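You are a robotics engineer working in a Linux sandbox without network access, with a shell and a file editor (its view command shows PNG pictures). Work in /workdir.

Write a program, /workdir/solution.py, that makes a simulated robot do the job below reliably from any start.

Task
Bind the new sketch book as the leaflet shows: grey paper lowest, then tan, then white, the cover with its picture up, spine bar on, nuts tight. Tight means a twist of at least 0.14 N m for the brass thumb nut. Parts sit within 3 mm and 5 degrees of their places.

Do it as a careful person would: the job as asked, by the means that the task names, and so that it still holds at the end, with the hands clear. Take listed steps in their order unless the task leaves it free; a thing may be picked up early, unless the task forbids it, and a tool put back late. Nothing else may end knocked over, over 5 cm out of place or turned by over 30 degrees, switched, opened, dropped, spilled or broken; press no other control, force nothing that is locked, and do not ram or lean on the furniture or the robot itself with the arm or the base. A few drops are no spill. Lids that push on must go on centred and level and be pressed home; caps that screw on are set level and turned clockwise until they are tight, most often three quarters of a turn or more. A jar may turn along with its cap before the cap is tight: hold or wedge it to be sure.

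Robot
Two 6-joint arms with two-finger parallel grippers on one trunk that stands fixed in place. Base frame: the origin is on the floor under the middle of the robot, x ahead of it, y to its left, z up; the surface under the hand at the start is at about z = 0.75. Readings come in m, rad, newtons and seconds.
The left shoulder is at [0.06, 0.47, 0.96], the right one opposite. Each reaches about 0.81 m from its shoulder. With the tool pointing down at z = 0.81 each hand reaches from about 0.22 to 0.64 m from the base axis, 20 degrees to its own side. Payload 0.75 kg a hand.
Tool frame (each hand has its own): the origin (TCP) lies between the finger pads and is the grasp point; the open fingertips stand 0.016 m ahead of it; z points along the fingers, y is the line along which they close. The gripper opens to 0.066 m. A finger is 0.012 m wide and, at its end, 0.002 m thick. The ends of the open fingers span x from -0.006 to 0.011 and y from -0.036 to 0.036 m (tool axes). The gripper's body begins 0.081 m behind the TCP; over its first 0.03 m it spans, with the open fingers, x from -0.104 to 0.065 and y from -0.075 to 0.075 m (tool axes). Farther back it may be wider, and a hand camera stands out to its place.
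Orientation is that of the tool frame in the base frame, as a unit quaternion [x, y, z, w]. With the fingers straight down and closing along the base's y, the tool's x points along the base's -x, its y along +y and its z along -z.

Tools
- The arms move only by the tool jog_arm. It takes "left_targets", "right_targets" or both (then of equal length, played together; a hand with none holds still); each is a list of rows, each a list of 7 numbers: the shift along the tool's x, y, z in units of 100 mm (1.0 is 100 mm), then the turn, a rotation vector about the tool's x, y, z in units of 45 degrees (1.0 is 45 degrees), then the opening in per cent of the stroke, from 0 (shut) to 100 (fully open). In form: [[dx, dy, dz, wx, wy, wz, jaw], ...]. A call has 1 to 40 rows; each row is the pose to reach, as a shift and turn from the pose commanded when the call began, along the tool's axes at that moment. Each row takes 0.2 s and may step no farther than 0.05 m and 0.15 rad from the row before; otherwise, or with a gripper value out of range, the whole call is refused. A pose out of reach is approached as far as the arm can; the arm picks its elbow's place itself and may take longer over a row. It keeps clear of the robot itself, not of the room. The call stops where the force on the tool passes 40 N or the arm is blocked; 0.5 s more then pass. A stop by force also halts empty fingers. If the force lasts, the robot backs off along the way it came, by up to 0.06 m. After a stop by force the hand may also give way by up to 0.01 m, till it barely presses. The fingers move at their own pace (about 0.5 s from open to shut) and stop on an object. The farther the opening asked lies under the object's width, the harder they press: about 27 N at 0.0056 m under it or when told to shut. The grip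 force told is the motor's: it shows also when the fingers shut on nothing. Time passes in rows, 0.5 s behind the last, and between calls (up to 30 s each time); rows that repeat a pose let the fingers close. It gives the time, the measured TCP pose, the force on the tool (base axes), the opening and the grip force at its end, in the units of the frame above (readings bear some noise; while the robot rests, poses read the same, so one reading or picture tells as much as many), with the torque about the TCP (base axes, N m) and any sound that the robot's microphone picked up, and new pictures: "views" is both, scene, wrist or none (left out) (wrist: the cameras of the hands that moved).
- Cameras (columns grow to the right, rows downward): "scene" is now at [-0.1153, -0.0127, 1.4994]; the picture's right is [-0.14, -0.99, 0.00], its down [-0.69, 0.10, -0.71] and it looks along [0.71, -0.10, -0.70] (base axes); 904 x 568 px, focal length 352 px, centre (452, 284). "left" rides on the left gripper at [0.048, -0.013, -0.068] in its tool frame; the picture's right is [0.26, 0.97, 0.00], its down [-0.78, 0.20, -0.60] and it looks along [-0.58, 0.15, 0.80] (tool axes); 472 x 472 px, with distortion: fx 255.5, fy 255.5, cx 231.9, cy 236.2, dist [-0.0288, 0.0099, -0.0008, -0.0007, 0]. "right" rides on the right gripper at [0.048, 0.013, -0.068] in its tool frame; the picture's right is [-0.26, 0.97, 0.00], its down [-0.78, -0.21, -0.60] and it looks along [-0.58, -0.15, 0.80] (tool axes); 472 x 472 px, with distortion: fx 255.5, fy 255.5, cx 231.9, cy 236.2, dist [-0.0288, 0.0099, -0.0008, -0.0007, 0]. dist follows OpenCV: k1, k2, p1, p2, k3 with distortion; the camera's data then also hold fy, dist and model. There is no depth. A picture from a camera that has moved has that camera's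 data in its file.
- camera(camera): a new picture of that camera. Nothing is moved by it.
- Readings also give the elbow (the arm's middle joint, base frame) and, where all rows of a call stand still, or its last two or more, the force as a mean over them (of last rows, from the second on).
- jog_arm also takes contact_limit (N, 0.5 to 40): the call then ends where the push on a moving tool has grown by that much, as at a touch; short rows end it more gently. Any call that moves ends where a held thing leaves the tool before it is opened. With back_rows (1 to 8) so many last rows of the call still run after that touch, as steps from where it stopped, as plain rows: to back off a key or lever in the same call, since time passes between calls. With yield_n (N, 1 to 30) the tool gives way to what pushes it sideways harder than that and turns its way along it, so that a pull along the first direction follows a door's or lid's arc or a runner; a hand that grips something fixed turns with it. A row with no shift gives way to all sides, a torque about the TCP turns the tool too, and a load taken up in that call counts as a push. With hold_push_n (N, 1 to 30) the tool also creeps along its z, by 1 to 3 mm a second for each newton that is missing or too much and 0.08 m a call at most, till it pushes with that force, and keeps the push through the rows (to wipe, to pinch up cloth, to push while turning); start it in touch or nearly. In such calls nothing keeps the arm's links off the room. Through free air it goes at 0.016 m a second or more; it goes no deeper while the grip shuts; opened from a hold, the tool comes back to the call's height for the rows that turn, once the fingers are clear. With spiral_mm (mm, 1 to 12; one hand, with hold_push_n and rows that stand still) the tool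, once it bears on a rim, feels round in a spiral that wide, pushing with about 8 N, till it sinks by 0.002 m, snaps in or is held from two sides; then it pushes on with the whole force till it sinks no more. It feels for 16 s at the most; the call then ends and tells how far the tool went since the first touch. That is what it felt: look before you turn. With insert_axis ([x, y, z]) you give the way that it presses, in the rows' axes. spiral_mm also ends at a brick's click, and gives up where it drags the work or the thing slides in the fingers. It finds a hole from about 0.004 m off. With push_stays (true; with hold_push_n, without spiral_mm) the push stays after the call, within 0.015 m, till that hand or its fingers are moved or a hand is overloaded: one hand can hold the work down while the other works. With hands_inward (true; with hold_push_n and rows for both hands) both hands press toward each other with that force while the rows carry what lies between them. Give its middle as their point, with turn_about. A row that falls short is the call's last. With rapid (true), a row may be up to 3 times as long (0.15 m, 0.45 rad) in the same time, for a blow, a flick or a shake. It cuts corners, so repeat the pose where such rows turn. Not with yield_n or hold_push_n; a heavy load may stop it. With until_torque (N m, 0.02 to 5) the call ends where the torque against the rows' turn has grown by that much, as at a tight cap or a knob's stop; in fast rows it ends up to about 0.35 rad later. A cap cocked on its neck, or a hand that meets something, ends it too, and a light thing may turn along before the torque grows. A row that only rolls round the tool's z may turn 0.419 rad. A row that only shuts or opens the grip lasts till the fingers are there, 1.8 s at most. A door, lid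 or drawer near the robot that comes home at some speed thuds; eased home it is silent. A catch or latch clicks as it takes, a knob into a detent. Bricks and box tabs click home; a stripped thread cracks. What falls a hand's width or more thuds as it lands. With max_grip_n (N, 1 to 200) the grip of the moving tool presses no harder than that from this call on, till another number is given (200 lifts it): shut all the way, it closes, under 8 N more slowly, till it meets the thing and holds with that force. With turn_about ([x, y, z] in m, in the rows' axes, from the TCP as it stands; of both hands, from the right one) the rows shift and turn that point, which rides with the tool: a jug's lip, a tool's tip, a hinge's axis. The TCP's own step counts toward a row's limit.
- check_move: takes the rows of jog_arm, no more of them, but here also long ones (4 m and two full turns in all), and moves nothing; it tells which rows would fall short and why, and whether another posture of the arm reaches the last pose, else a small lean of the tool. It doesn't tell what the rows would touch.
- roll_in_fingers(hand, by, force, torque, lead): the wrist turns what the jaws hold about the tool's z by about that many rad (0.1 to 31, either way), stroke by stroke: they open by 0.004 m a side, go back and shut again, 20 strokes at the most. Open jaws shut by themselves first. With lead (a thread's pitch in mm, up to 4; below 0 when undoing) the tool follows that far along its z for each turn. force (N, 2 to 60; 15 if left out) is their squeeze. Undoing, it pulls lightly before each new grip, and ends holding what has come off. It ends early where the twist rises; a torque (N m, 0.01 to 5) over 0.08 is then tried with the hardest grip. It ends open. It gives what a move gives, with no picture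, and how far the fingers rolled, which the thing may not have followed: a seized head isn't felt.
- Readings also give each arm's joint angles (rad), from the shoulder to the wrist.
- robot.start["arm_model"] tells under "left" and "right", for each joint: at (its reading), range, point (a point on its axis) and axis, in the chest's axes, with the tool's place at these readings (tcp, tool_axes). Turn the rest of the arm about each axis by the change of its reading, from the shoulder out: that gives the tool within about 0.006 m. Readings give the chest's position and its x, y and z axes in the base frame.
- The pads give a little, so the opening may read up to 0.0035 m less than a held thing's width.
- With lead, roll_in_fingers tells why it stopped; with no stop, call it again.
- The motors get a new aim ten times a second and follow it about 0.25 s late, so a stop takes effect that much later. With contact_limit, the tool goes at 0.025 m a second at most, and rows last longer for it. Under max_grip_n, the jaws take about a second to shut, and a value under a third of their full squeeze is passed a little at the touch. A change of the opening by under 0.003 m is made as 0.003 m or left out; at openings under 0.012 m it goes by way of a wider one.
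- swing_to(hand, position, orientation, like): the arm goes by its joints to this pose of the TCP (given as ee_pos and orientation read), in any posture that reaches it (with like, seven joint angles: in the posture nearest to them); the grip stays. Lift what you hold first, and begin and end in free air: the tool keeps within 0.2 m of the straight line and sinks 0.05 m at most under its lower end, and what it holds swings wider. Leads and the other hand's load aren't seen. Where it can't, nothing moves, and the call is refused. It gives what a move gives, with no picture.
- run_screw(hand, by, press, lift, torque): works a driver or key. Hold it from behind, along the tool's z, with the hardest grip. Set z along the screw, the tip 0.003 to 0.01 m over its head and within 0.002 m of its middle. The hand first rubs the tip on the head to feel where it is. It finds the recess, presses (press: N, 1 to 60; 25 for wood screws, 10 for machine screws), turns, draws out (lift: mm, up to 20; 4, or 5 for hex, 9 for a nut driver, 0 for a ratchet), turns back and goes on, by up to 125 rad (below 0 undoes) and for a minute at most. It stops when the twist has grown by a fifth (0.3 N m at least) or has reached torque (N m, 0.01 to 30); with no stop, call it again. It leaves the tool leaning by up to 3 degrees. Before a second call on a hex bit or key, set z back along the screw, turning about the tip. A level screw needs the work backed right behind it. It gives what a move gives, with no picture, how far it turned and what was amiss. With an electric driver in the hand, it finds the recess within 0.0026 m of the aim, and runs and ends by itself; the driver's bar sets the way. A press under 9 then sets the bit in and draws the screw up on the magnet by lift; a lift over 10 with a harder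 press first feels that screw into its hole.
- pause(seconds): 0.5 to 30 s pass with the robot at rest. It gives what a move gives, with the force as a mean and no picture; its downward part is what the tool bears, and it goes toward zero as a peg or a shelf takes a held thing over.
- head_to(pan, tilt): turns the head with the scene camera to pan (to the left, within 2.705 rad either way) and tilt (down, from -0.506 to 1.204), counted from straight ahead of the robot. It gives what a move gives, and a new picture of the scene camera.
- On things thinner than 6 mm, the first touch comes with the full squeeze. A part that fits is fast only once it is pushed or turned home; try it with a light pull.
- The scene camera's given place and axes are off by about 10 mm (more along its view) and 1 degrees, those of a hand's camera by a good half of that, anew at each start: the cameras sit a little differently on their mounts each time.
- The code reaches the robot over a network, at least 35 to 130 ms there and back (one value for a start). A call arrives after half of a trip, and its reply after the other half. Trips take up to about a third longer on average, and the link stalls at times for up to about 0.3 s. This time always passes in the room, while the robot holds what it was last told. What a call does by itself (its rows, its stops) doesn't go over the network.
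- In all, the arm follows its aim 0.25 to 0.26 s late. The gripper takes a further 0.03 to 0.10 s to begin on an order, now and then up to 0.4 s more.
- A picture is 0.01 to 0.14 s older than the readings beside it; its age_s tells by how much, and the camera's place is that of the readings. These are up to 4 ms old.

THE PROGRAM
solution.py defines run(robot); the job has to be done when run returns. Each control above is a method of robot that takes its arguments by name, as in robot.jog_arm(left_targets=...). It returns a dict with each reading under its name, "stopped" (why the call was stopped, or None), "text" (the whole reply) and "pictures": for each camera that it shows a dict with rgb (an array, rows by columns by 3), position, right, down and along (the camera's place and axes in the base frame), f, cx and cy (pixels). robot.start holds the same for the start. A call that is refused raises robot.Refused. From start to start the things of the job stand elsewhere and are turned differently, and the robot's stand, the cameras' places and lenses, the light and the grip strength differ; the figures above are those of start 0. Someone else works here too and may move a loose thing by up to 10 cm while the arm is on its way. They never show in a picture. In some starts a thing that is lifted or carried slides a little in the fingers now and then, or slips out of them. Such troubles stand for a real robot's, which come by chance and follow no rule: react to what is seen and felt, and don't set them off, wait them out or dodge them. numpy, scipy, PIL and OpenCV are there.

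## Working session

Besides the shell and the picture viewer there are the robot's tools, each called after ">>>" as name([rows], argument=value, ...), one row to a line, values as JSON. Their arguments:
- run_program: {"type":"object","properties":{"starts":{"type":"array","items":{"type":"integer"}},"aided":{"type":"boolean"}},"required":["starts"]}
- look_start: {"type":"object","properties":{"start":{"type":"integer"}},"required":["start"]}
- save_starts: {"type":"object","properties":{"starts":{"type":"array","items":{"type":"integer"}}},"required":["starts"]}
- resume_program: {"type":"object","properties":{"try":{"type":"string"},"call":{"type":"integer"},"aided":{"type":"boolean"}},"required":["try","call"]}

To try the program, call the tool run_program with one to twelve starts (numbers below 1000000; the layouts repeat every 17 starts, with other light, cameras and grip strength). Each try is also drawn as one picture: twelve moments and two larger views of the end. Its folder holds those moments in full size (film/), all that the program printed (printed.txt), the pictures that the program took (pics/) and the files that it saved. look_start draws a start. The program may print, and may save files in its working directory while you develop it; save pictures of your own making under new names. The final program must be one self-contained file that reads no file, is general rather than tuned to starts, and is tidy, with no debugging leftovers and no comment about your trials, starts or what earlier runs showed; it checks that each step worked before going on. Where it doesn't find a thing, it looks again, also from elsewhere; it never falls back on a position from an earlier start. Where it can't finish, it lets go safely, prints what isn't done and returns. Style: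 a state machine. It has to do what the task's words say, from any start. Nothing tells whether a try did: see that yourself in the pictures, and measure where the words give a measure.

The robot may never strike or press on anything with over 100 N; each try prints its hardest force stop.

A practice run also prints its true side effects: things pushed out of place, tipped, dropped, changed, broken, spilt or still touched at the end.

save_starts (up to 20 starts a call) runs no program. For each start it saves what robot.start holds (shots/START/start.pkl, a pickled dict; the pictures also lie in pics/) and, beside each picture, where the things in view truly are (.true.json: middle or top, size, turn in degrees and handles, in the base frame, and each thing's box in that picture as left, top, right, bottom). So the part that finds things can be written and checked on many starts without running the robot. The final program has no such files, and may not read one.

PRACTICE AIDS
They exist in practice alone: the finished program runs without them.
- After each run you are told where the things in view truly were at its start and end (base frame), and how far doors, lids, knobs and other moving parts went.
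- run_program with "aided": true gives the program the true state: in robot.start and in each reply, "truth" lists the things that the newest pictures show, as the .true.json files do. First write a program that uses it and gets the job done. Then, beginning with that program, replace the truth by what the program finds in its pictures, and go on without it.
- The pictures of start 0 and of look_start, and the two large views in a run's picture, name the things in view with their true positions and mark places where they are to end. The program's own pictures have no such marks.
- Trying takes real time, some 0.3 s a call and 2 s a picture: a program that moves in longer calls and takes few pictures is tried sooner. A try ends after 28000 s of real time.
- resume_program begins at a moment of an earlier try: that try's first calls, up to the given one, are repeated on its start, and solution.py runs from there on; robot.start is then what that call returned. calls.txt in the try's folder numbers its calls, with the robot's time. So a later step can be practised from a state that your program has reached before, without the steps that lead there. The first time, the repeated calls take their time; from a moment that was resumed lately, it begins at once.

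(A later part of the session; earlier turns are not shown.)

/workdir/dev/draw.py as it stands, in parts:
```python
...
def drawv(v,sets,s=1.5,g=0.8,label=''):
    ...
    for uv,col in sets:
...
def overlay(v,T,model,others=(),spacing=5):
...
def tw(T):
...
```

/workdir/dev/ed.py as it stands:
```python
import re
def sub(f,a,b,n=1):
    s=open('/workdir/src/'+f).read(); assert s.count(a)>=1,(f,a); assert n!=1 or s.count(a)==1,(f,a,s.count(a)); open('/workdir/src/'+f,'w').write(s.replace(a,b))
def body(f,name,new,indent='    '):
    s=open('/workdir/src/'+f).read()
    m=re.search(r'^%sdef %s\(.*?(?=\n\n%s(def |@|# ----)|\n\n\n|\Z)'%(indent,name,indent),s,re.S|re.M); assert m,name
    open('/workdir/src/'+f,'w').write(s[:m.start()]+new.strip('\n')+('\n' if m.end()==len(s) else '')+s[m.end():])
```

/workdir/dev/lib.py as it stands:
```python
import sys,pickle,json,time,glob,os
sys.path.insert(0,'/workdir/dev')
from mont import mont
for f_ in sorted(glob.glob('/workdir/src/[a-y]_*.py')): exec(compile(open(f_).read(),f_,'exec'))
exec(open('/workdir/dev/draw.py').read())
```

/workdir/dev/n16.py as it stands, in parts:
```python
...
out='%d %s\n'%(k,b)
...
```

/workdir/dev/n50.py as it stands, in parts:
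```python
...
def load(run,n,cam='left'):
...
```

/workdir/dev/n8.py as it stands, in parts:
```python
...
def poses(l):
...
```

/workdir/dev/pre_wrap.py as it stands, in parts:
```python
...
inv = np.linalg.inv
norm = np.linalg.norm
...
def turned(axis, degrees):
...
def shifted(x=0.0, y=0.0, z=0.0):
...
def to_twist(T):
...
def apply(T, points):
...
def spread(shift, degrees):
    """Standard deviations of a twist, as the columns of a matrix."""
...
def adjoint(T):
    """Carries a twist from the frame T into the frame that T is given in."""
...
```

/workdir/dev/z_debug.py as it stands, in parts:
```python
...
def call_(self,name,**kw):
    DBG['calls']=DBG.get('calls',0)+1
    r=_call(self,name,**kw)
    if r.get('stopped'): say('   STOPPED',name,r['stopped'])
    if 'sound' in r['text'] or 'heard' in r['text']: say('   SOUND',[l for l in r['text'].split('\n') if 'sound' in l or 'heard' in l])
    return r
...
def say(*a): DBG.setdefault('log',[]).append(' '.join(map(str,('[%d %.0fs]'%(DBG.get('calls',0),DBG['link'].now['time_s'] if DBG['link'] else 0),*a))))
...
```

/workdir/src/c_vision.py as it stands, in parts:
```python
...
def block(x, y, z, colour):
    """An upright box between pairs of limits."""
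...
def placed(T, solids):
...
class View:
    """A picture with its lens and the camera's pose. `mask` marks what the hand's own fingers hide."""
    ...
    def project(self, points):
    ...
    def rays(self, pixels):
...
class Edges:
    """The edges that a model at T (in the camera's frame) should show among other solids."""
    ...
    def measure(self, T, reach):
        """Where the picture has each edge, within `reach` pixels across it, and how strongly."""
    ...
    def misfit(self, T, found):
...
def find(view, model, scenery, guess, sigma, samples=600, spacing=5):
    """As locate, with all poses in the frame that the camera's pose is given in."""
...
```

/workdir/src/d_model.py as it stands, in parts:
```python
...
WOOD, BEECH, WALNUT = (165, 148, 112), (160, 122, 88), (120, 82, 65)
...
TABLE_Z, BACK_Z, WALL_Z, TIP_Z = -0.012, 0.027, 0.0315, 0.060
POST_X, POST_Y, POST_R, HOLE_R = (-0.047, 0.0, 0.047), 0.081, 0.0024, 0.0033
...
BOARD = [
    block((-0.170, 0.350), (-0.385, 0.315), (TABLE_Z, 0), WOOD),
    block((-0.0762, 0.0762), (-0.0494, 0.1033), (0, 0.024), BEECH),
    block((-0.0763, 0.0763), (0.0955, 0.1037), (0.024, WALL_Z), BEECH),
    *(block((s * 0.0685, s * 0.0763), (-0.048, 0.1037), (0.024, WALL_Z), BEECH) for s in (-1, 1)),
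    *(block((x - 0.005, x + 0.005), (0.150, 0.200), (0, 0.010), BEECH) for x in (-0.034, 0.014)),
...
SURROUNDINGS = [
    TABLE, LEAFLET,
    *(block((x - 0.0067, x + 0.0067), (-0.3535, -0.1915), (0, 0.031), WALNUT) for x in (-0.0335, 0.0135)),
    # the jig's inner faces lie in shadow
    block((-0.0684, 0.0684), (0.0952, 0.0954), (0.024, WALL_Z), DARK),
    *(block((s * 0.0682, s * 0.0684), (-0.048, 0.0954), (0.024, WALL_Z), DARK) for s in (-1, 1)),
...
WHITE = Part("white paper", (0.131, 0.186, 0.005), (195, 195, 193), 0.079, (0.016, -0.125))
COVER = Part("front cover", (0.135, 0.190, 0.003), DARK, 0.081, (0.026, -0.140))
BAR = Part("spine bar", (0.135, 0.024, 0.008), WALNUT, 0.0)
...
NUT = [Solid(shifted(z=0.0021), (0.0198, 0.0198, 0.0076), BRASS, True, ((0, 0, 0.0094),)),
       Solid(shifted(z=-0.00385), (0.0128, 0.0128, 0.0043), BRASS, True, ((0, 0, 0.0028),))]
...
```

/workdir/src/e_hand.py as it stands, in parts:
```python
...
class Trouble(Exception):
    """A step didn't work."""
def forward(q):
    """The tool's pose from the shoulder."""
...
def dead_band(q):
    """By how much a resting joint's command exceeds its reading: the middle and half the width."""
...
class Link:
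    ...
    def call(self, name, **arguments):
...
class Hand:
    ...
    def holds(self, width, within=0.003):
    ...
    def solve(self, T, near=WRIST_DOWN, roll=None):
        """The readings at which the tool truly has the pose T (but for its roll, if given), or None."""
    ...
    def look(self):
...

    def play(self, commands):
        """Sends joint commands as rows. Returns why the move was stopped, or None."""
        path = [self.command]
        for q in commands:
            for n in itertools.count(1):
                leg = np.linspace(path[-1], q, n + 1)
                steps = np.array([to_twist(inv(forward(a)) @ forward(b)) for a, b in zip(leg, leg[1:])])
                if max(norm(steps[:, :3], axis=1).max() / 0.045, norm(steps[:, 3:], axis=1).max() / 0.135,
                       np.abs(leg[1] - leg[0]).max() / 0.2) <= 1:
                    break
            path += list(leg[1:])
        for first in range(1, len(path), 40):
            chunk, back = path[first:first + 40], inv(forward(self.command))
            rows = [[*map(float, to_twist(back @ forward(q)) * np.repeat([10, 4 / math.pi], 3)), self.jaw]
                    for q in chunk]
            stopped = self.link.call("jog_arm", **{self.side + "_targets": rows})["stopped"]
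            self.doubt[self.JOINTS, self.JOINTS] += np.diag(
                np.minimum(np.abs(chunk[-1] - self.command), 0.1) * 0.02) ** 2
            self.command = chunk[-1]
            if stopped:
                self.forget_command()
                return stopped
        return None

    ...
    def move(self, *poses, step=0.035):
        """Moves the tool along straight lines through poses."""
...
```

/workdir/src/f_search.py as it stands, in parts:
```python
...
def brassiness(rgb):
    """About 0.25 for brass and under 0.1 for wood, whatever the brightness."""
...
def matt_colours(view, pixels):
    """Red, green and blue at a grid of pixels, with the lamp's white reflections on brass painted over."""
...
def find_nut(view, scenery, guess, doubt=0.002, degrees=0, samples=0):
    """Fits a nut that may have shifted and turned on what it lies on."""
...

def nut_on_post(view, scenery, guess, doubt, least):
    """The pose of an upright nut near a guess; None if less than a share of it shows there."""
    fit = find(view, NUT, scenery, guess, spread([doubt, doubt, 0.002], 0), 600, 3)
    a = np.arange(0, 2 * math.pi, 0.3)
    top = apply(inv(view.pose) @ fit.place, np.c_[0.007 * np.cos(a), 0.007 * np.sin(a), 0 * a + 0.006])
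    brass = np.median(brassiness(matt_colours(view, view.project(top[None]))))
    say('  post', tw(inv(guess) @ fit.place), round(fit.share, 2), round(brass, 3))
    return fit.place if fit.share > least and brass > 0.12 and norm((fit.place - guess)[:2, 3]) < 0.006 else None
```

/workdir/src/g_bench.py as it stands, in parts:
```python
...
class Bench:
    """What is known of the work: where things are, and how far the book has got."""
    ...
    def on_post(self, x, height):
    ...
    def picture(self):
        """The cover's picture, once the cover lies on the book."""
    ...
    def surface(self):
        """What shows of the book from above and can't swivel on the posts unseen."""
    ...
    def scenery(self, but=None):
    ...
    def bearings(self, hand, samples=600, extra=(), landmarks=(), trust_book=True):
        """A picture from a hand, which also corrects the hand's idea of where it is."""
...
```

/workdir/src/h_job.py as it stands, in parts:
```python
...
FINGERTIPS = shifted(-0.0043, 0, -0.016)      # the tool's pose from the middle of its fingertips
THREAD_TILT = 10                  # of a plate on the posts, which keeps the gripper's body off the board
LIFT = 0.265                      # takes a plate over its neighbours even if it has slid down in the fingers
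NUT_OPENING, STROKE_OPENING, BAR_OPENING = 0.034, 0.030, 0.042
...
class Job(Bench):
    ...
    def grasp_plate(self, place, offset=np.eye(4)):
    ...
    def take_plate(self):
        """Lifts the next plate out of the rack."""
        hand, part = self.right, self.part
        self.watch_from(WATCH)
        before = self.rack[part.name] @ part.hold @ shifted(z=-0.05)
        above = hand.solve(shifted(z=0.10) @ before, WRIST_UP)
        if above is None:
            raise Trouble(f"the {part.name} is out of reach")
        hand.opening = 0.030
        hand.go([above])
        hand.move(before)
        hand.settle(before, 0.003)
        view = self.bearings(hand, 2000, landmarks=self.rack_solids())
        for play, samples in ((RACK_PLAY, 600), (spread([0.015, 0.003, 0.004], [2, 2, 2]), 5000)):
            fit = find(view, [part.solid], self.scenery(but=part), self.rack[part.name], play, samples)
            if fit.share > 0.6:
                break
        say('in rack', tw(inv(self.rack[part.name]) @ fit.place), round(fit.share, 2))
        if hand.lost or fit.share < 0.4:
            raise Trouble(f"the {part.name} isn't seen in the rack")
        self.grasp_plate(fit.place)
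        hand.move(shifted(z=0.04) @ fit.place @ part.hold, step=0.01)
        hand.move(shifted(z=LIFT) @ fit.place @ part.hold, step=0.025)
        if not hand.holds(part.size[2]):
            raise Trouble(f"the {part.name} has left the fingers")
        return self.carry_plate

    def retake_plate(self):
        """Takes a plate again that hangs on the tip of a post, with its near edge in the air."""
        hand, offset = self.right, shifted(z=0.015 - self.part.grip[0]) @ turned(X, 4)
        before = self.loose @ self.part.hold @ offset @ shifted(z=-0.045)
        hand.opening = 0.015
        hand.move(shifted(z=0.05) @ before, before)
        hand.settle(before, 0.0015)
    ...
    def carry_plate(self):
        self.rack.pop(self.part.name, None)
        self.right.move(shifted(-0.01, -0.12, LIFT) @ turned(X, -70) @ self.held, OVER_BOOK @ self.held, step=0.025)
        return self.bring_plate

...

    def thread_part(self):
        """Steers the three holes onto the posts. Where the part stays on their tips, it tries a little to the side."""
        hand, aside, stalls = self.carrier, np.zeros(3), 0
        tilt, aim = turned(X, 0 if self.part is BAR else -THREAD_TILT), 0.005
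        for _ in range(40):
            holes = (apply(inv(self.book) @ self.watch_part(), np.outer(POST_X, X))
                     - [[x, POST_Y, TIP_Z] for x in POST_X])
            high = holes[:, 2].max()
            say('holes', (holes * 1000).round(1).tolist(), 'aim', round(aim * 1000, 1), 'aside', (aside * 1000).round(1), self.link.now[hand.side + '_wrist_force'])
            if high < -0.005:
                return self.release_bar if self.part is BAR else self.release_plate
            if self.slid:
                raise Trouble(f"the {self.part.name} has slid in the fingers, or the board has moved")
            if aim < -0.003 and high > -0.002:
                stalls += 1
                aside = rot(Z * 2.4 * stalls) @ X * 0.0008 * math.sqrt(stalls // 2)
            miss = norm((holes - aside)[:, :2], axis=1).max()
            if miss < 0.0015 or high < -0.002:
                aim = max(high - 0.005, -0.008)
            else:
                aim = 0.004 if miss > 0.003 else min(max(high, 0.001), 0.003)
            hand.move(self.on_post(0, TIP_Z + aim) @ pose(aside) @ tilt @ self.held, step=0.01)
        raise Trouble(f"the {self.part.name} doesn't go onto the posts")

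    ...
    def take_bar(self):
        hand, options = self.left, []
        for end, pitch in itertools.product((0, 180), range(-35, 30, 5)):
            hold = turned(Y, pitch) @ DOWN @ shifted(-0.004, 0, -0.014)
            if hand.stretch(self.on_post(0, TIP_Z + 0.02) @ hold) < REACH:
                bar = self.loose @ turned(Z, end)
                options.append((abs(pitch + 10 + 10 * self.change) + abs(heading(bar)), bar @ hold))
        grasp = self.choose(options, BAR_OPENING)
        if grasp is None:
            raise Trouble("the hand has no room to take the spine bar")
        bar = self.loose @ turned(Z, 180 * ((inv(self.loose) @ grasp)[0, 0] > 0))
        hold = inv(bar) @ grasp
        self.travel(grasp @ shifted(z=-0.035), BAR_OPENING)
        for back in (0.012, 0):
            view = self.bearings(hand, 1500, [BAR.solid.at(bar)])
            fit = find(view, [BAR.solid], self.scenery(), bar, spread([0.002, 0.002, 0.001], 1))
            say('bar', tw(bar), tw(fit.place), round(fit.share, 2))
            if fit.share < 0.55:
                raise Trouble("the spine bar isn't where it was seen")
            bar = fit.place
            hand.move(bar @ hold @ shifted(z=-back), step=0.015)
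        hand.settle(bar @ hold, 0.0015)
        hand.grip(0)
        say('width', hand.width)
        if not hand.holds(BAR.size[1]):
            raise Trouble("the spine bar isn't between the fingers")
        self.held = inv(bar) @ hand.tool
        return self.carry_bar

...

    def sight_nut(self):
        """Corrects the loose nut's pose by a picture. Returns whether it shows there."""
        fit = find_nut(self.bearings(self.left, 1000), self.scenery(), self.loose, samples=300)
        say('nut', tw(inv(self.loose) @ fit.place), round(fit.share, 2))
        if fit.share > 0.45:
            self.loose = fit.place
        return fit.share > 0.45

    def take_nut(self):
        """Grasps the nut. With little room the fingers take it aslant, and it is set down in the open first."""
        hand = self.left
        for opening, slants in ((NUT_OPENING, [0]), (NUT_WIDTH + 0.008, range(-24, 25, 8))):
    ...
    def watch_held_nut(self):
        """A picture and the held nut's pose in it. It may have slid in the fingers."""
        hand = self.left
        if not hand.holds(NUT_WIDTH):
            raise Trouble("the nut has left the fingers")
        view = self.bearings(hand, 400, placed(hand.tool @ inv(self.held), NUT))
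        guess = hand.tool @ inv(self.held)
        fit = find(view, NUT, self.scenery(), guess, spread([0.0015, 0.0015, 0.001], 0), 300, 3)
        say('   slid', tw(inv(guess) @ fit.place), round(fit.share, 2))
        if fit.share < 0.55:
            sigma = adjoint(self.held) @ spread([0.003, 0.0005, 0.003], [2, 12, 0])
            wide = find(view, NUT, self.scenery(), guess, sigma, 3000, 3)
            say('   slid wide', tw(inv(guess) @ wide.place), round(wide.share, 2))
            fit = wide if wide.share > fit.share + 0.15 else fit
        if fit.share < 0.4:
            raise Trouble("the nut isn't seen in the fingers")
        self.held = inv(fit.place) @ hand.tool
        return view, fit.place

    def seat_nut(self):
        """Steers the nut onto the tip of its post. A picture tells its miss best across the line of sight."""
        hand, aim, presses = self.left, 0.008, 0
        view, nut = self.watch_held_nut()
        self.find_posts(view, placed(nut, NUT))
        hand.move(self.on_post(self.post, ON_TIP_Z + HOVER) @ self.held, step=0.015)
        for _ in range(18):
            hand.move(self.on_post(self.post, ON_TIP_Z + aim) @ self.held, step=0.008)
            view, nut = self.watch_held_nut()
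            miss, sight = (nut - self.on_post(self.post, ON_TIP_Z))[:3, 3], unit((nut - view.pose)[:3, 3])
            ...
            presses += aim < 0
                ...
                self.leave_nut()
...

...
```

```bash
cd /workdir && cat > dev/n60.py <<'E'
import glob,re,numpy as np
rows=[]
for d in sorted(glob.glob('runs/0[45]*/log.txt')):
    part=-1; first=False; out=[]
    for l in open(d):
        if '== take_plate' in l: pass
        if '== carry_plate' in l: part+=1; first=True
        if 'in hand' in l and first and 'pitch' not in l:
            m=re.search(r'in hand \[(.*?)\|(.*?)\] ([\d.]+) \[(.*?)\]',l)
            if m and float(m[3])>0.55:
                p=np.array(m[4].split(),float); a=np.array(m[2].split(),float)
                ref=np.array([-49.5,-125]) if part<3 else np.array([-41.5,-140])
                out.append((part,(p[:2]-ref).round(0),a[2])); first=False
    big=[(k,x.tolist(),a) for k,x,a in out if np.linalg.norm(x)>7 or abs(a)>7]
    rows.append(len(out))
    if big: print(d[5:-8],big)
print(sum(rows),len(rows))
E
python dev/n60.py
```

```text
042_start18 [(3, [-11.0, 0.0], np.float64(-0.1))]
042_start20 [(3, [-11.0, 1.0], np.float64(3.4))]
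042_start22 [(3, [-11.0, 2.0], np.float64(-0.3))]
042_start24 [(3, [-11.0, 1.0], np.float64(0.0))]
042_start25 [(3, [-13.0, 5.0], np.float64(2.5))]
042_start27 [(3, [-10.0, 2.0], np.float64(-0.7))]
043_start17 [(3, [-9.0, 1.0], np.float64(-0.0))]
043_start19 [(2, [28.0, -28.0], np.float64(-4.5)), (3, [-11.0, 1.0], np.float64(0.0))]
043_start21 [(3, [-10.0, 1.0], np.float64(-0.2))]
043_start23 [(3, [-10.0, 1.0], np.float64(-0.1))]
043_start26 [(0, [23.0, -24.0], np.float64(-0.8)), (3, [-11.0, -1.0], np.float64(-0.1))]
043_start28 [(3, [-14.0, 2.0], np.float64(0.4))]
043_start29 [(3, [-10.0, 2.0], np.float64(-0.6))]
043_start30 [(3, [-11.0, 2.0], np.float64(-0.8))]
043_start31 [(3, [-11.0, 1.0], np.float64(-0.3))]
043_start32 [(3, [-10.0, -1.0], np.float64(1.9))]
043_start33 [(1, [26.0, -30.0], np.float64(-2.7))]
043_start35 [(3, [-10.0, 3.0], np.float64(-0.5))]
044_start33 [(1, [-3.0, -13.0], np.float64(-0.4))]
045_start2 [(3, [-9.0, 1.0], np.float64(-0.2))]
045_start3 [(3, [-10.0, -0.0], np.float64(4.6))]
045_start6 [(3, [-10.0, -0.0], np.float64(0.2))]
050_start36 [(3, [-10.0, 1.0], np.float64(-0.1))]
050_start39 [(2, [28.0, -30.0], np.float64(-2.3)), (3, [-12.0, 2.0], np.float64(-0.2))]
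050_start43 [(3, [-9.0, 1.0], np.float64(-0.3))]
050_start45 [(3, [-12.0, -0.0], np.float64(-0.2))]
050_start47 [(3, [-11.0, 3.0], np.float64(-0.5))]
050_start48 [(3, [-11.0, 1.0], np.float64(-0.6))]
050_start49 [(3, [-9.0, 1.0], np.float64(0.0))]
050_start50 [(3, [-9.0, 1.0], np.float64(-0.5))]
050_start51 [(3, [-10.0, 1.0], np.float64(-0.2))]
050_start52 [(3, [-9.0, 0.0], np.float64(-0.2))]
050_start53 [(3, [-10.0, 2.0], np.float64(-0.2))]
050_start54 [(3, [-9.0, 2.0], np.float64(-0.6))]
051_start35 [(3, [-10.0, 1.0], np.float64(-0.2))]
051_start49 [(3, [-10.0, 1.0], np.float64(-0.2))]
051_start53 [(3, [-11.0, 2.0], np.float64(-0.2))]
052_start35 [(3, [-10.0, 1.0], np.float64(-0.1))]
052_start49 [(3, [-10.0, 1.0], np.float64(-0.3))]
052_start53 [(1, [21.0, -22.0], np.float64(-3.0)), (3, [-10.0, 1.0], np.float64(-0.6))]
052_start55 [(3, [-10.0, 1.0], np.float64(2.3))]
052_start56 [(3, [-10.0, 1.0], np.float64(-0.1))]
052_start57 [(3, [-9.0, 2.0], np.float64(-0.4))]
052_start58 [(3, [-10.0, -0.0], np.float64(-0.5))]
052_start59 [(3, [-9.0, 1.0], np.float64(-0.3))]
052_start60 [(3, [-11.0, 1.0], np.float64(-0.2))]
052_start61 [(1, [17.0, -21.0], np.float64(-0.3)), (3, [-8.0, -0.0], np.float64(-0.1))]
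052_start62 [(3, [-11.0, 1.0], np.float64(-0.6))]
052_start63 [(3, [4.0, -18.0], np.float64(-0.5))]
053_start51 [(3, [-10.0, -1.0], np.float64(0.0))]
053_start57 [(3, [-12.0, 2.0], np.float64(-0.4))]
053_start63 [(3, [-9.0, -1.0], np.float64(-0.1))]
053_start64 [(3, [-14.0, 2.0], np.float64(-0.7))]
053_start65 [(1, [-4.0, 3.0], np.float64(7.2)), (3, [-12.0, 2.0], np.float64(0.0))]
053_start66 [(3, [-10.0, 1.0], np.float64(-0.4))]
057_start75 [(1, [27.0, -28.0], np.float64(-4.2))]
059_start82 [(0, [31.0, -21.0], np.float64(-5.3)), (3, [-11.0, 1.0], np.float64(-1.6))]
307 96
```

```bash
cd /workdir && cp -r src src_old7 && cat runs/061_start84/printed.txt | cut -c1-260 | head -30; cat dev/x12.py | head -40; cat dev/x3.py; ls runs/059_start84/state0[3-9]*.pkl | xargs -n1 basename | tr '\n' ' '; grep "==" runs/059_start84/log.txt | head -24 | tr '\n' ' '
```

```text
['stopped', 'text', 'time_s', 'left_ee_pos', 'left_orientation', 'left_wrist_force', 'left_torque', 'left_grip_width', 'left_finger_force', 'left_joint angles', 'left_elbow', 'right_ee_pos', 'right_orientation', 'right_wrist_force', 'right_torque', 'right_grip
None
rientation: [0.71, 0.695, -0.091, 0.072]
left_wrist_force: [-0.3, -0.1, 1.8]
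left_torque: [0.07, 0.07, 0.01]
left_grip_width: 0.066
left_finger_force: 0.0
left_joint angles: [0.714, 0.581, 0.0, 1.299, 0.211, 1.141, -0.956]
left_elbow: [0.222, 0.3301, 1.178]
right_ee_pos: [0.3604, -0.0231, 0.8521]
right_orientation: [0.337, 0.63, 0.562, 0.417]
right_wrist_force: [-0.8, -5.0, 3.7]
right_torque: [-0.1, 0.23, 0.06]
right_grip_width: 0.0042
right_finger_force: 33.0
right_joint angles: [1.25, 0.791, 0.0, 1.92, 0.862, -1.257, 1.1]
right_elbow: [0.14, -0.2281, 1.1289]
right hand out of reach, approached as far as the arm can: row 1 (row 1: the arm would meet the robot's body; short by 0.005 m and 0.0 rad)
right joints allow a turn about the tool's z of: [1.92, -4.014]
chest position: [-0.0, 0.0002, 0.96]
chest axes: [[1.0, 0.0, 0.0], [0.0, 1.0, 0.0], [0.0, 0.0, 1.0]]
head pan, tilt: [0.0, 0.901]
command [ 0.3614 -0.0201  0.8646] wrist [ 0.1807 -0.1054  0.8657]
(0, 0, 0, 0, 0) dz -11.6 tcp [ 0.3614 -0.0201  0.8531] wrist [ 0.1807 -0.1054  0.8541] 1: the arm would meet the robot's body; short by 0.003 m and
(0.02, 0, 0, 0, 0) dz -25.6 tcp [ 0.3814 -0.0201  0.839 ] wrist [ 0.2007 -0.1054  0.8401] 1: the arm would meet the robot's body; short by 0.004 m and
(0.04, 0, 0, 0, 0) dz -53.8 tcp [ 0.4014 -0.0201  0.8109] wrist [ 0.2207 -0.1054  0.812 ] 1: the arm would meet the robot's body; short by 0.038 m and
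(0.06, 0, 0, 0, 0) dz -58.4 tcp [ 0.4214 -0.0201  0.8062] wrist [ 0.2407 -0.1054  0.8073] 
(-0.02, 0, 0, 0, 0) dz -11.6 tcp [ 0.3414 -0.0201  0.8531] wrist [ 0.1607 -0.1054  0.8541] 1: the arm would meet the robot's body; short by 0.006 m and
(0, -0.1, 0, 0, 0) dz -14.7 tcp [ 0.3614 -0.1201  0.8499] wrist [ 0.1807 -0.2054  0.851 ] 1: the arm would meet the robot's body; short by 0.011 m and
(0, 0.05, 0, 0, 0) dz -8.4 tcp [0.3614 0.0299 0.8562] wrist [ 0.1807 -0.0554  0.8573] 1: the arm would meet the robot's body; short by 0.005 m and
def run(robot):
    job=Job(robot); DBG['link']=job.link; restore(job,STATE)
    h=job.right
    h.forget_command()
    r=robot.jog_arm(right_targets=[[0,-0.05,0,0,0,0,0],[0,-0.1,0,0,0,0,0]])
    print(list(r.keys())); print(r['stopped']); print(r['text'][-900:])
    r=robot.jog_arm(right_targets=[[0,0.1,0,0,0,0,0]]); job.link.now.update(r); h.forget_command()
    C=h.shoulder@forward(h.command)
    print('command',C[:3,3],'wrist',C[:3,3]-C[:3,2]*WRIST)
    def ok(T):
        t=to_twist(inv(C)@T)*np.repeat([10,4/math.pi],3)
        return robot.check_move(right_targets=[[*map(float,t),0]])['text']
    for dx,dy,ry,rx,rz in [(0,0,0,0,0),(0.02,0,0,0,0),(0.04,0,0,0,0),(0.06,0,0,0,0),(-0.02,0,0,0,0),(0,-0.1,0,0,0),(0,0.05,0,0,0),(0,0,3,0,0),(0,0,0,-4,0),(0,0,0,0,15),(0,0,0,0,-15)]:
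        T=pose(C[:3,3]+[dx,dy,0],rot(np.array([rx,ry,rz])*DEG)@C[:3,:3])
        lo,hi=-0.06,0.04
        for _ in range(6):
            m=(lo+hi)/2
            if 'every row' in ok(shifted(z=m)@T): hi=m
            else: lo=m
        U=shifted(z=hi)@T
        print((dx,dy,ry,rx,rz),'dz %.1f'%(hi*1000),'tcp',U[:3,3],'wrist',U[:3,3]-U[:3,2]*WRIST,ok(shifted(z=lo)@T)[40:100])
def run(robot):
    job=Job(robot); DBG['link']=job.link; restore(job,STATE); truth_hook(); DBG['until']=UNTIL; DBG['maxn']=MAXN
    job.find_board=getattr(job,FROM or STATE_NAME)
    try: job.run()
    finally: dump()
state032.pkl state033.pkl state036.pkl state043.pkl state046.pkl state047.pkl state056.pkl state057.pkl state060.pkl [0 0s] == find_board [8 10s] == survey [20 28s] == study_rack [22 29s] == take_up [22 29s] == take_plate [32 50s] == carry_plate [33 54s] == bring_plate [36 58s] == thread_part [43 62s] == release_plate [46 68s] == check_part [47 68s] == take_plate [56 82s] == carry_plate [57 86s] == bring_plate [60 90s] == thread_part [140 138s] == recover [142 142s] == bring_plate [145 146s] == thread_part [225 194s] == recover [227 198s] == bring_plate [230 202s] == thread_part [310 251s] == recover [312 255s] == bring_plate [315 259s] == thread_part [395 307s] == recover 
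```

```bash
cd /workdir && cat runs/058_start85/printed.txt | cut -c1-160; ls runs/058_start85/pics | wc -l; cat dev/n50.py
```

```text
wipe_plate: the grey paper had to be wiped into its place
tighten_nut: the nut on the post isn't between the fingers
study_nut: a nut isn't where it was seen
carry_nut: the left arm was stopped: stopped in row 6 (left hand): the held thing left the tool; the commanded pose is now the measured one
take_nut: the nut isn't where it was seen
take_nut: the nut isn't where it was seen
take_nut: the nut isn't where it was seen
take_nut: the nut isn't where it was seen
take_nut: the nut isn't where it was seen
take_nut: the nut isn't where it was seen
The sketch book is bound.
410
exec(open('/workdir/dev/lib.py').read())
def load(run,n,cam='left'):
    j=json.load(open('/workdir/runs/%s/pics/%03d_%s.json'%(run,n,cam))); j['rgb']=cv2.imread('/workdir/runs/%s/pics/%03d_%s.png'%(run,n,cam))[:,:,::-1].copy(); return View(j)
class L: now={'left_grip_width':0.0195,'left_joint angles':[0,0,0,1,0,1,0]}
h=Hand(L,'left')
def mask(view):
    for finger in placed(inv(h.mount), Finger.pair(0.0195)):
        corners = finger.corners[:, :2] / np.maximum(finger.corners[:, 2:], 0.004) * view.focal + view.centre
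        tip = corners[:2].mean(0)
        outline = np.vstack([corners, tip + 4 * (corners[[2, 5]] - tip)])
        cv2.fillConvexPoly(view.mask, cv2.convexHull(outline.astype(np.int32)), 1)
    view.mask = cv2.dilate(view.mask, np.ones((17, 17), np.uint8))
b=Bench(); b.rack={}
for p in PARTS: b.stack.append(p.solid.at(shifted(0,POST_Y,b.stack_z)))
b.heights={0.047:0.059}; b.post=0.0
B=shifted(0.523,0.008,0.762); corr=np.eye(4); ims=[]; book=np.eye(4)
for n in [412,415,417,419,421,423,425,427,429,431,433,435,437,443,449]:
    v=load('058_start87',n); mask(v); told=inv(B)@v.pose; v.pose=told@corr
    first=n==412
    nutc=shifted(-0.0125,0.0,0.088) if first else nutc
    if first:
        f=find(v,BOARD+b.surface(),SURROUNDINGS+b.movable(),np.eye(4),adjoint(told)@spread(0.008,2.5),12000)
        v.pose=inv(f.place)@v.pose; corr=inv(told)@v.pose
        r=v.rays(np.array([[227.,212.]]))[0]*0.0198*255.5/53; nutc=inv(v.pose)@shifted(*apply(v.pose,r))
    nut=find(v,NUT,[],v.pose@nutc,spread(0.003,0),1000,3); nutc=inv(v.pose)@nut.place
    fb=find(v,BOARD,SURROUNDINGS+b.movable()+placed(nut.place,NUT),np.eye(4),adjoint(v.pose)@spread(0.0015,0.2),1000)
    piv=adjoint(shifted(0,POST_Y,0.06))
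    fk=find(v,b.surface()+b.picture(),BOARD+SURROUNDINGS+placed(nut.place,NUT),book,piv@spread([0.002,0.002,0.002],[1,1,1]),2000); book=fk.place
    print(n,'nut %.2f'%nut.share,'board %.2f %d'%(fb.share,fb.count),tw(fb.place),'book %.2f %d'%(fk.share,fk.count),tw(inv(fb.place@shifted(0,POST_Y,0.06))@fk.place@shifted(0,POST_Y,0.06)),'miss',((inv(fk.place@shifted(0,POST_Y,ON_TIP_Z))@nut.place)[:3,3]*1000).round(1))
    ims.append(drawv(v,overlay(v,inv(v.pose)@fk.place,b.surface()+b.picture())+overlay(v,nutc,NUT,spacing=3),0.9,label=str(n)))
mont([ims[k] for k in (0,3,4,5,11,14)],'/workdir/v/a.png',3)
```

```bash
cd /workdir && cat dev/lib.py | head -50; python - <<'E'
import json,glob,numpy as np
L=open('runs/058_start85/calls.txt').read().split('\n')
for f in sorted(glob.glob('runs/058_start85/pics/*_left.json')):
    j=json.load(open(f)); n=int(f.split('/')[-1][:3])
    if n>330 and n<520: print(n,np.round(j['position'],2).tolist(),end=' | ')
E
```

```text
import sys,pickle,json,time,glob,os
sys.path.insert(0,'/workdir/dev')
from mont import mont
for f_ in sorted(glob.glob('/workdir/src/[a-y]_*.py')): exec(compile(open(f_).read(),f_,'exec'))
exec(open('/workdir/dev/draw.py').read())
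339 [0.46, 0.18, 0.89] | 344 [0.47, 0.04, 0.91] | 371 [0.46, 0.18, 0.9] | 376 [0.46, 0.04, 0.91] | 404 [0.46, 0.18, 0.9] | 410 [0.47, 0.04, 0.91] | 432 [0.46, 0.18, 0.9] | 436 [0.3, 0.14, 1.05] | 438 [0.43, 0.16, 1.05] | 440 [0.41, 0.09, 0.98] | 443 [0.34, 0.35, 0.88] | 447 [0.46, 0.18, 0.9] | 451 [0.3, 0.14, 1.05] | 453 [0.43, 0.16, 1.05] | 455 [0.41, 0.09, 0.98] | 457 [0.35, 0.29, 1.05] | 460 [0.51, 0.16, 0.89] | 464 [0.42, 0.06, 0.91] | 469 [0.48, 0.13, 0.88] | 471 [0.48, 0.13, 0.85] | 474 [0.48, 0.13, 0.85] | 480 [0.46, 0.19, 0.9] | 483 [0.3, 0.14, 1.05] | 486 [0.3, 0.25, 0.89] | 491 [0.29, 0.11, 0.89] | 495 [0.28, 0.15, 0.88] | 497 [0.29, 0.15, 0.85] | 500 [0.29, 0.16, 0.85] | 503 [0.41, 0.09, 0.95] | 506 [0.43, 0.07, 0.91] | 508 [0.43, 0.07, 0.91] | 510 [0.43, 0.07, 0.91] | 514 [0.5, 0.01, 0.93] | 
```

```bash
cd /workdir && python - <<'E'
import json,glob,numpy as np
for f in sorted(glob.glob('runs/058_start85/pics/*_left.json')):
    j=json.load(open(f)); n=int(f.split('/')[-1][:3])
    if n>=514 and n<760: print(n,np.round(j['position'],2).tolist(),end=' | ')
E
```

```text
514 [0.5, 0.01, 0.93] | 524 [0.5, 0.01, 0.93] | 533 [0.5, 0.01, 0.93] | 542 [0.5, 0.01, 0.93] | 550 [0.5, 0.01, 0.93] | 557 [0.5, 0.01, 0.93] | 565 [0.48, 0.0, 0.93] | 572 [0.43, 0.03, 0.92] | 593 [0.46, 0.19, 0.9] | 596 [0.3, 0.15, 1.05] | 598 [0.43, 0.17, 1.05] | 601 [0.43, 0.16, 0.89] | 605 [0.4, 0.04, 0.91] | 609 [0.51, 0.11, 0.89] | 616 [0.45, 0.18, 0.9] | 619 [0.3, 0.15, 1.05] | 621 [0.43, 0.17, 1.05] | 624 [0.5, 0.16, 0.89] | 628 [0.39, 0.11, 0.89] | 632 [0.51, 0.11, 0.89] | 639 [0.45, 0.18, 0.9] | 642 [0.3, 0.15, 1.05] | 644 [0.42, 0.17, 1.05] | 646 [0.41, 0.09, 0.98] | 649 [0.5, 0.16, 0.88] | 653 [0.39, 0.11, 0.89] | 657 [0.5, 0.11, 0.89] | 664 [0.45, 0.19, 0.9] | 667 [0.3, 0.15, 1.05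] | 669 [0.43, 0.17, 1.05] | 671 [0.41, 0.09, 0.98] | 673 [0.35, 0.3, 1.05] | 676 [0.44, 0.16, 0.89] | 680 [0.4, 0.04, 0.91] | 684 [0.5, 0.11, 0.89] | 686 [0.5, 0.1, 0.87] | 693 [0.46, 0.18, 0.9] | 696 [0.3, 0.15, 1.05] | 698 [0.43, 0.17, 1.05] | 701 [0.48, 0.17, 0.89] | 705 [0.39, 0.07, 0.91] | 709 [0.51, 0.11, 0.89] | 711 [0.5, 0.1, 0.87] | 717 [0.45, 0.18, 0.9] | 721 [0.3, 0.15, 1.05] | 723 [0.43, 0.17, 1.05] | 726 [0.5, 0.16, 0.89] | 730 [0.39, 0.11, 0.89] | 734 [0.48, 0.12, 0.89] | 736 [0.48, 0.11, 0.87] | 739 [0.48, 0.11, 0.86] | 743 [0.31, 0.25, 0.83] | 753 [0.41, 0.28, 0.89] | 757 [0.3, 0.2, 0.89] | 
```

```bash
cd /workdir && python - <<'E'
import cv2,numpy as np
ims=[cv2.imread('runs/058_start85/pics/%03d_left.png'%n) for n in (601,605,609,684,686,734)]
cv2.imwrite('v/a.png',np.vstack([np.hstack(ims[:3]),np.hstack(ims[3:])]))
E
```

```text
(no output)
```

View /workdir/v/a.png

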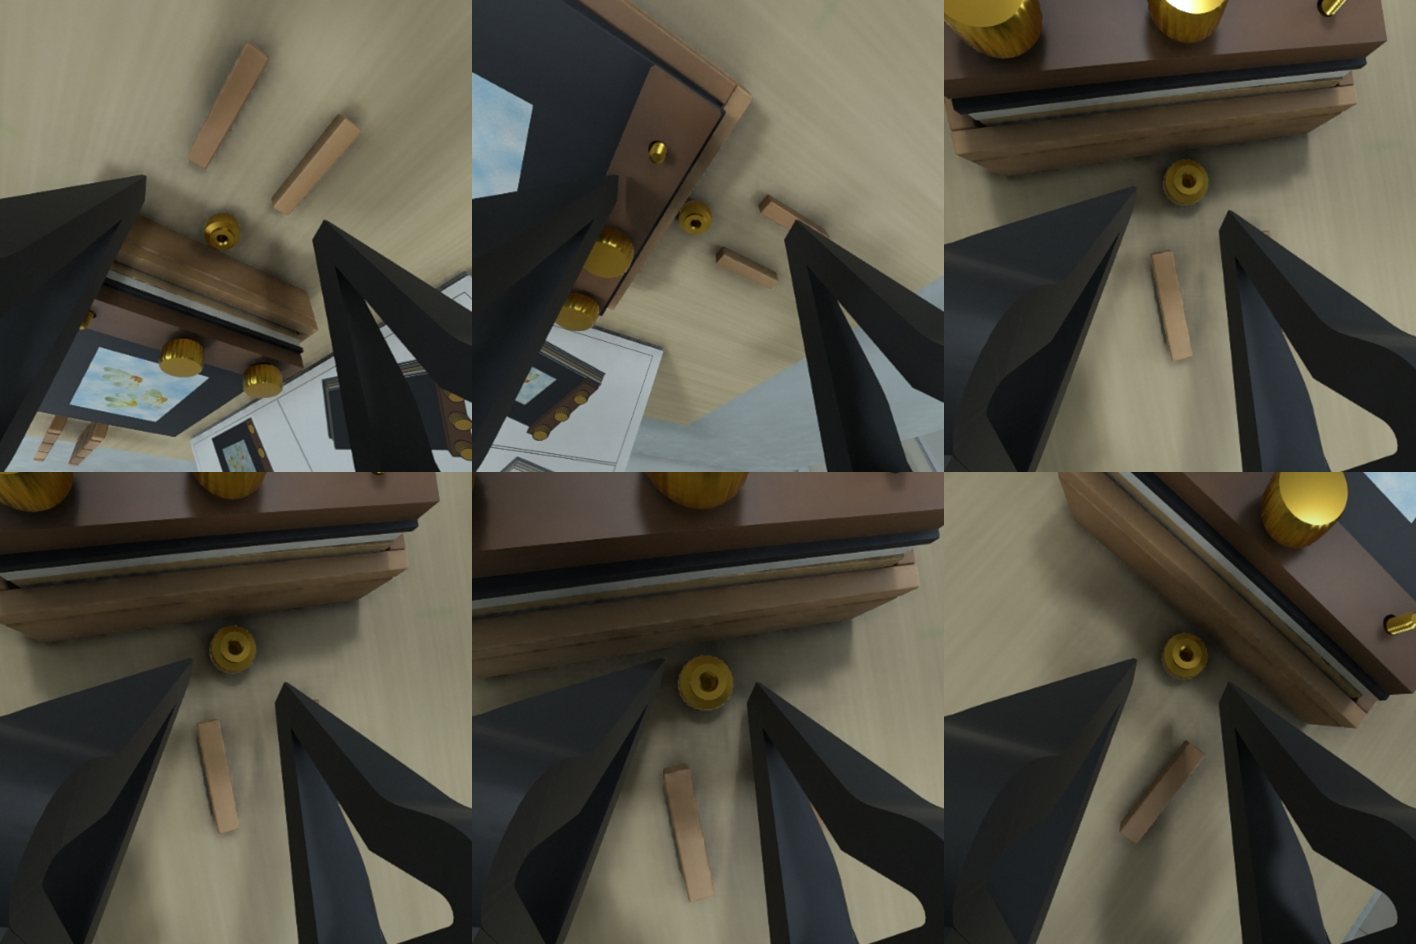

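```bash
cd /workdir && cat > dev/n61.py <<'E'
exec(open('/workdir/dev/lib.py').read())
def load(run,n,cam='left'):
    j=json.load(open('/workdir/runs/%s/pics/%03d_%s.json'%(run,n,cam))); j['rgb']=cv2.imread('/workdir/runs/%s/pics/%03d_%s.png'%(run,n,cam))[:,:,::-1].copy(); return View(j)
b=Bench(); b.rack={}
ims=[]
for n,px,d in [(609,(242,182),45),(684,(233,177),46),(686,(233,211),55),(734,(241,183),45)]:
    v=load('058_start85',n)
    r=v.rays(np.array([px],float))[0]*0.0198*255.5/d
    p=apply(v.pose,r); g=shifted(*p)@turned(Y,180)
    floor=block((-2,2),(-2,2),(p[2]-0.02,p[2]-0.006),WOOD)
    f=find_nut(v,[floor],g,samples=300)
    e=Edges(v,inv(v.pose)@f.place,NUT,placed(inv(v.pose),[floor]),3)
    found,s=e.measure(inv(v.pose)@f.place,2); ok=np.abs(e.misfit(inv(v.pose)@f.place,found))<0.9
    print(n,round(f.share,2),f.count,tw(inv(g)@f.place),'rims',e.rims.sum(),(np.clip((s-2)/8,0,1)*ok)[e.rims].mean().round(2),'other',(~e.rims).sum(),(np.clip((s-2)/8,0,1)*ok)[~e.rims].mean().round(2),e.weight[~e.rims].mean())
    im=drawv(v,overlay(v,inv(v.pose)@f.place,NUT,placed(inv(v.pose),[floor]),spacing=3),3,label=str(n)) if False else None
    crop=cv2.resize(v.rgb[px[1]-50:px[1]+50,px[0]-50:px[0]+50,::-1],None,fx=4,fy=4,interpolation=cv2.INTER_CUBIC).copy()
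    for q,o,t in zip(v.project(apply(inv(v.pose)@f.place,e.points)),ok,np.clip((s-2)/8,0,1)):
        cv2.circle(crop,tuple(((q-np.array(px)+50.5)*4).astype(int).tolist()),1,(0,255,0) if o and t>.5 else (0,0,255),-1)
    ims.append(crop)
cv2.imwrite('v/a.png',np.hstack(ims))
E
python dev/n61.py
```

```text
609 0.47 102 [-0.1 0.3 0.1 mm 0.0 0.0 -0.0 deg] rims 111 0.45 other 107 0.48 1.0
684 0.45 97 [-0.1 0.2 0.2 mm -0.0 0.0 0.0 deg] rims 111 0.25 other 107 0.66 1.0
686 0.51 94 [0.4 -0.1 0.9 mm -0.0 0.0 -0.0 deg] rims 111 0.22 other 76 0.91 1.0
734 0.46 99 [0.2 0.4 0.2 mm 0.0 -0.0 0.0 deg] rims 111 0.32 other 107 0.61 1.0
```

View /workdir/v/a.png

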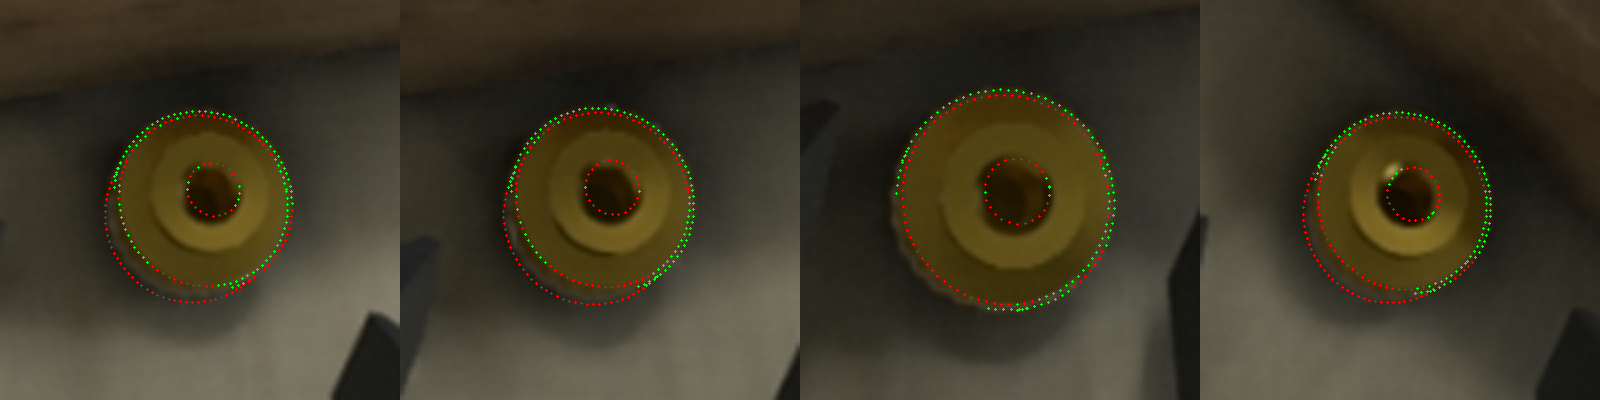

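```bash
cd /workdir && cat > dev/e20.py <<'E'
exec(open('dev/ed.py').read())
# brass check
body('f_search.py','nut_on_post','''
def shows_brass(view, T):
    """Whether a picture has the colour of brass where a nut at T would be."""
    a = np.arange(0, 2 * math.pi, 0.3)
    top = apply(inv(view.pose) @ T, np.c_[0.007 * np.cos(a), 0.007 * np.sin(a), 0 * a + 0.006])
    return np.median(brassiness(matt_colours(view, view.project(top[None])))) > 0.12


def nut_on_post(view, scenery, guess, doubt, least):
    """The pose of an upright nut near a guess; None if less than a share of it shows there."""
    fit = find(view, NUT, scenery, guess, spread([doubt, doubt, 0.002], 0), 600, 3)
    say('  post', tw(inv(guess) @ fit.place), round(fit.share, 2), shows_brass(view, fit.place))
    near = norm((fit.place - guess)[:2, 3]) < 0.006
    return fit.place if fit.share > least and near and shows_brass(view, fit.place) else None
''','')
body('h_job.py','sight_nut','''
    def sight_nut(self):
        """Corrects the loose nut's pose by a picture. Returns whether it shows there."""
        view = self.bearings(self.left, 1000)
        fit = find_nut(view, self.scenery(), self.loose, samples=300)
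        say('nut', tw(inv(self.loose) @ fit.place), round(fit.share, 2), shows_brass(view, fit.place))
        seen = fit.share > (0.3 if shows_brass(view, fit.place) else 0.45)
        if seen:
            self.loose = fit.place
        return seen
''')
sub('h_job.py','''            if fit.share < 0.55:
                raise Trouble("the spine bar isn't where''','''            if fit.share < 0.4:
                raise Trouble("the spine bar isn't where''')
sub('h_job.py','''        if hand.lost or fit.share < 0.4:''','''        if fit.share < (0.7 if hand.lost else 0.4):''')
# lift as a state of its own
sub('h_job.py','''        self.grasp_plate(fit.place)
        hand.move(shifted(z=0.04) @ fit.place @ part.hold, step=0.01)
        hand.move(shifted(z=LIFT) @ fit.place @ part.hold, step=0.025)
        if not hand.holds(part.size[2]):
            raise Trouble(f"the {part.name} has left the fingers")
        return self.carry_plate
''','''        self.grasp_plate(fit.place)
        self.loose = fit.place
        hand.move(shifted(z=0.04) @ self.loose @ part.hold, step=0.01)
        return self.lift_plate

    def lift_plate(self):
        hand, part = self.right, self.part
        hand.move(shifted(z=LIFT) @ self.loose @ part.hold, step=0.025)
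        if not hand.holds(part.size[2]):
            raise Trouble(f"the {part.name} has left the fingers")
        del self.rack[part.name]
        return self.carry_plate
''')
sub('h_job.py','''        """Lifts the next plate out of the rack."""''','''        """Grasps the next plate in the rack and draws it out of its slot."""''')
sub('h_job.py','''        self.rack.pop(self.part.name, None)
''','')
# reach
sub('e_hand.py','''    def play(self, commands):
''','''    def row(self, q):
        """A joint command as a row, which counts from the last command."""
        twist = to_twist(inv(forward(self.command)) @ forward(q))
        return [*map(float, twist * np.repeat([10, 4 / math.pi], 3)), self.jaw]

    def allowed(self, poses):
        """Whether the robot would come down to all these poses. It keeps the arm well clear of its own body."""
        path = [self.solve(T, self.angles) for T in poses]
        if any(q is None for q in path):
            return False
        rows = [self.row(q + sum(dead_band(q))) for q in path]
        return "every row is in reach" in self.link.call("check_move", **{self.side + "_targets": rows})["text"]

    def play(self, commands):
''')
sub('e_hand.py','''            chunk, back = path[first:first + 40], inv(forward(self.command))
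            rows = [[*map(float, to_twist(back @ forward(q)) * np.repeat([10, 4 / math.pi], 3)), self.jaw]
                    for q in chunk]
            stopped = self.link.call("jog_arm", **{self.side + "_targets": rows})["stopped"]
''','''            chunk = path[first:first + 40]
            reply = self.link.call("jog_arm", **{self.side + "_targets": [self.row(q) for q in chunk]})
            stopped = reply["stopped"]
''')
sub('h_job.py','''THREAD_TILT = 10                  # of a plate on the posts, which keeps the gripper's body off the board
''','''# A plate goes onto the posts tilted about x and y, which keeps the gripper off the board and the arm off the robot.
THREAD_TILTS = ((-10, 0), (-11, 1), (-12, 2), (-14, 2))
''')
sub('h_job.py','''    def thread_part(self):
''','''    def thread_tilt(self):
        """The least tilt with which the arm can take the held part down the posts and then draw back."""
        if self.part is BAR:
            return np.eye(4)
        for about_x, about_y in THREAD_TILTS:
            tilt = turned(Y, about_y) @ turned(X, about_x)
            lowest = self.on_post(0, TIP_Z - 0.011) @ tilt @ self.held
            if self.right.allowed([lowest, shifted(-0.045) @ lowest]):
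                break
        say('tilt', about_x, about_y)
        return tilt

    def thread_part(self):
''')
sub('h_job.py','''        tilt, aim = turned(X, 0 if self.part is BAR else -THREAD_TILT), 0.005
''','''        tilt, aim = self.thread_tilt(), 0.005
''')
sub('d_model.py','(0.026, -0.140))','(0.026, -0.122))')
# pull test
sub('h_job.py','''    def seat_nut(self):
''','''    def lifts_book(self, before):
        """Whether the book comes along when the hand rises a little from where it took a picture.

        The hand ends where it was if the book does.
        """
        hand, tool = self.left, self.left.tool
        hand.move(shifted(z=0.006) @ tool, step=0.003)
        view = hand.look()
        camera, nut = hand.camera @ inv(tool @ hand.mount) @ before.pose, hand.tool @ inv(self.held)
        view.pose, hinge = camera, adjoint(shifted(self.post, POST_Y, TIP_Z))
        resting, lifted = (find(view, self.surface(), BOARD + SURROUNDINGS + placed(nut, NUT), T @ self.book,
                                hinge @ spread(0.0004, turn), 0).merit
                           for T, turn in ((np.eye(4), 0.2), (camera @ inv(before.pose), 1.5)))
        say('pull', tw(inv(tool) @ hand.tool), round(resting, 2), round(lifted, 2))
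        if lifted > resting + 0.1:
            hand.move(tool, step=0.003)
        return lifted > resting + 0.1

    def seat_nut(self):
''')
E
python dev/e20.py && sed -i "s/    if r.get('stopped'): say('   STOPPED',name,r\['stopped'\])/&\n    if name=='jog_arm' and 'out of reach' in r['text']: say('   SHORT',[l[:170] for l in r['text'].split('\\\\n') if 'out of reach' in l])/" dev/z_debug.py && grep -n SHORT dev/z_debug.py; grep -h "nut-post" runs/057*/log.txt runs/059*/log.txt | awk '{for(i=1;i<=NF;i++) if($i=="aim") printf "%s ", $(i+1)} END{print ""}' | sed 's/8.0/U/g; s/-2.0/d/g; s/ //g'
```

```text
16:    if name=='jog_arm' and 'out of reach' in r['text']: say('   SHORT',[l[:170] for l in r['text'].split('\n') if 'out of reach' in l])
UdUUdUdUUddUdUUdUdUdUUdUdUUdUUdUdddUdddUddUdUUdUdUUdUdUdUdUdUdddUddUdUdUUdUdUdddUUUUdUdUdUdUUdUddUdUdUddUdUdUddUUdUdUdUdUUdUdUUdUUdUUUdUUddUdUUdUUdUUUUUUddUdUdUdUUdUdUUddUUUdUUUdddUUdUUd
```

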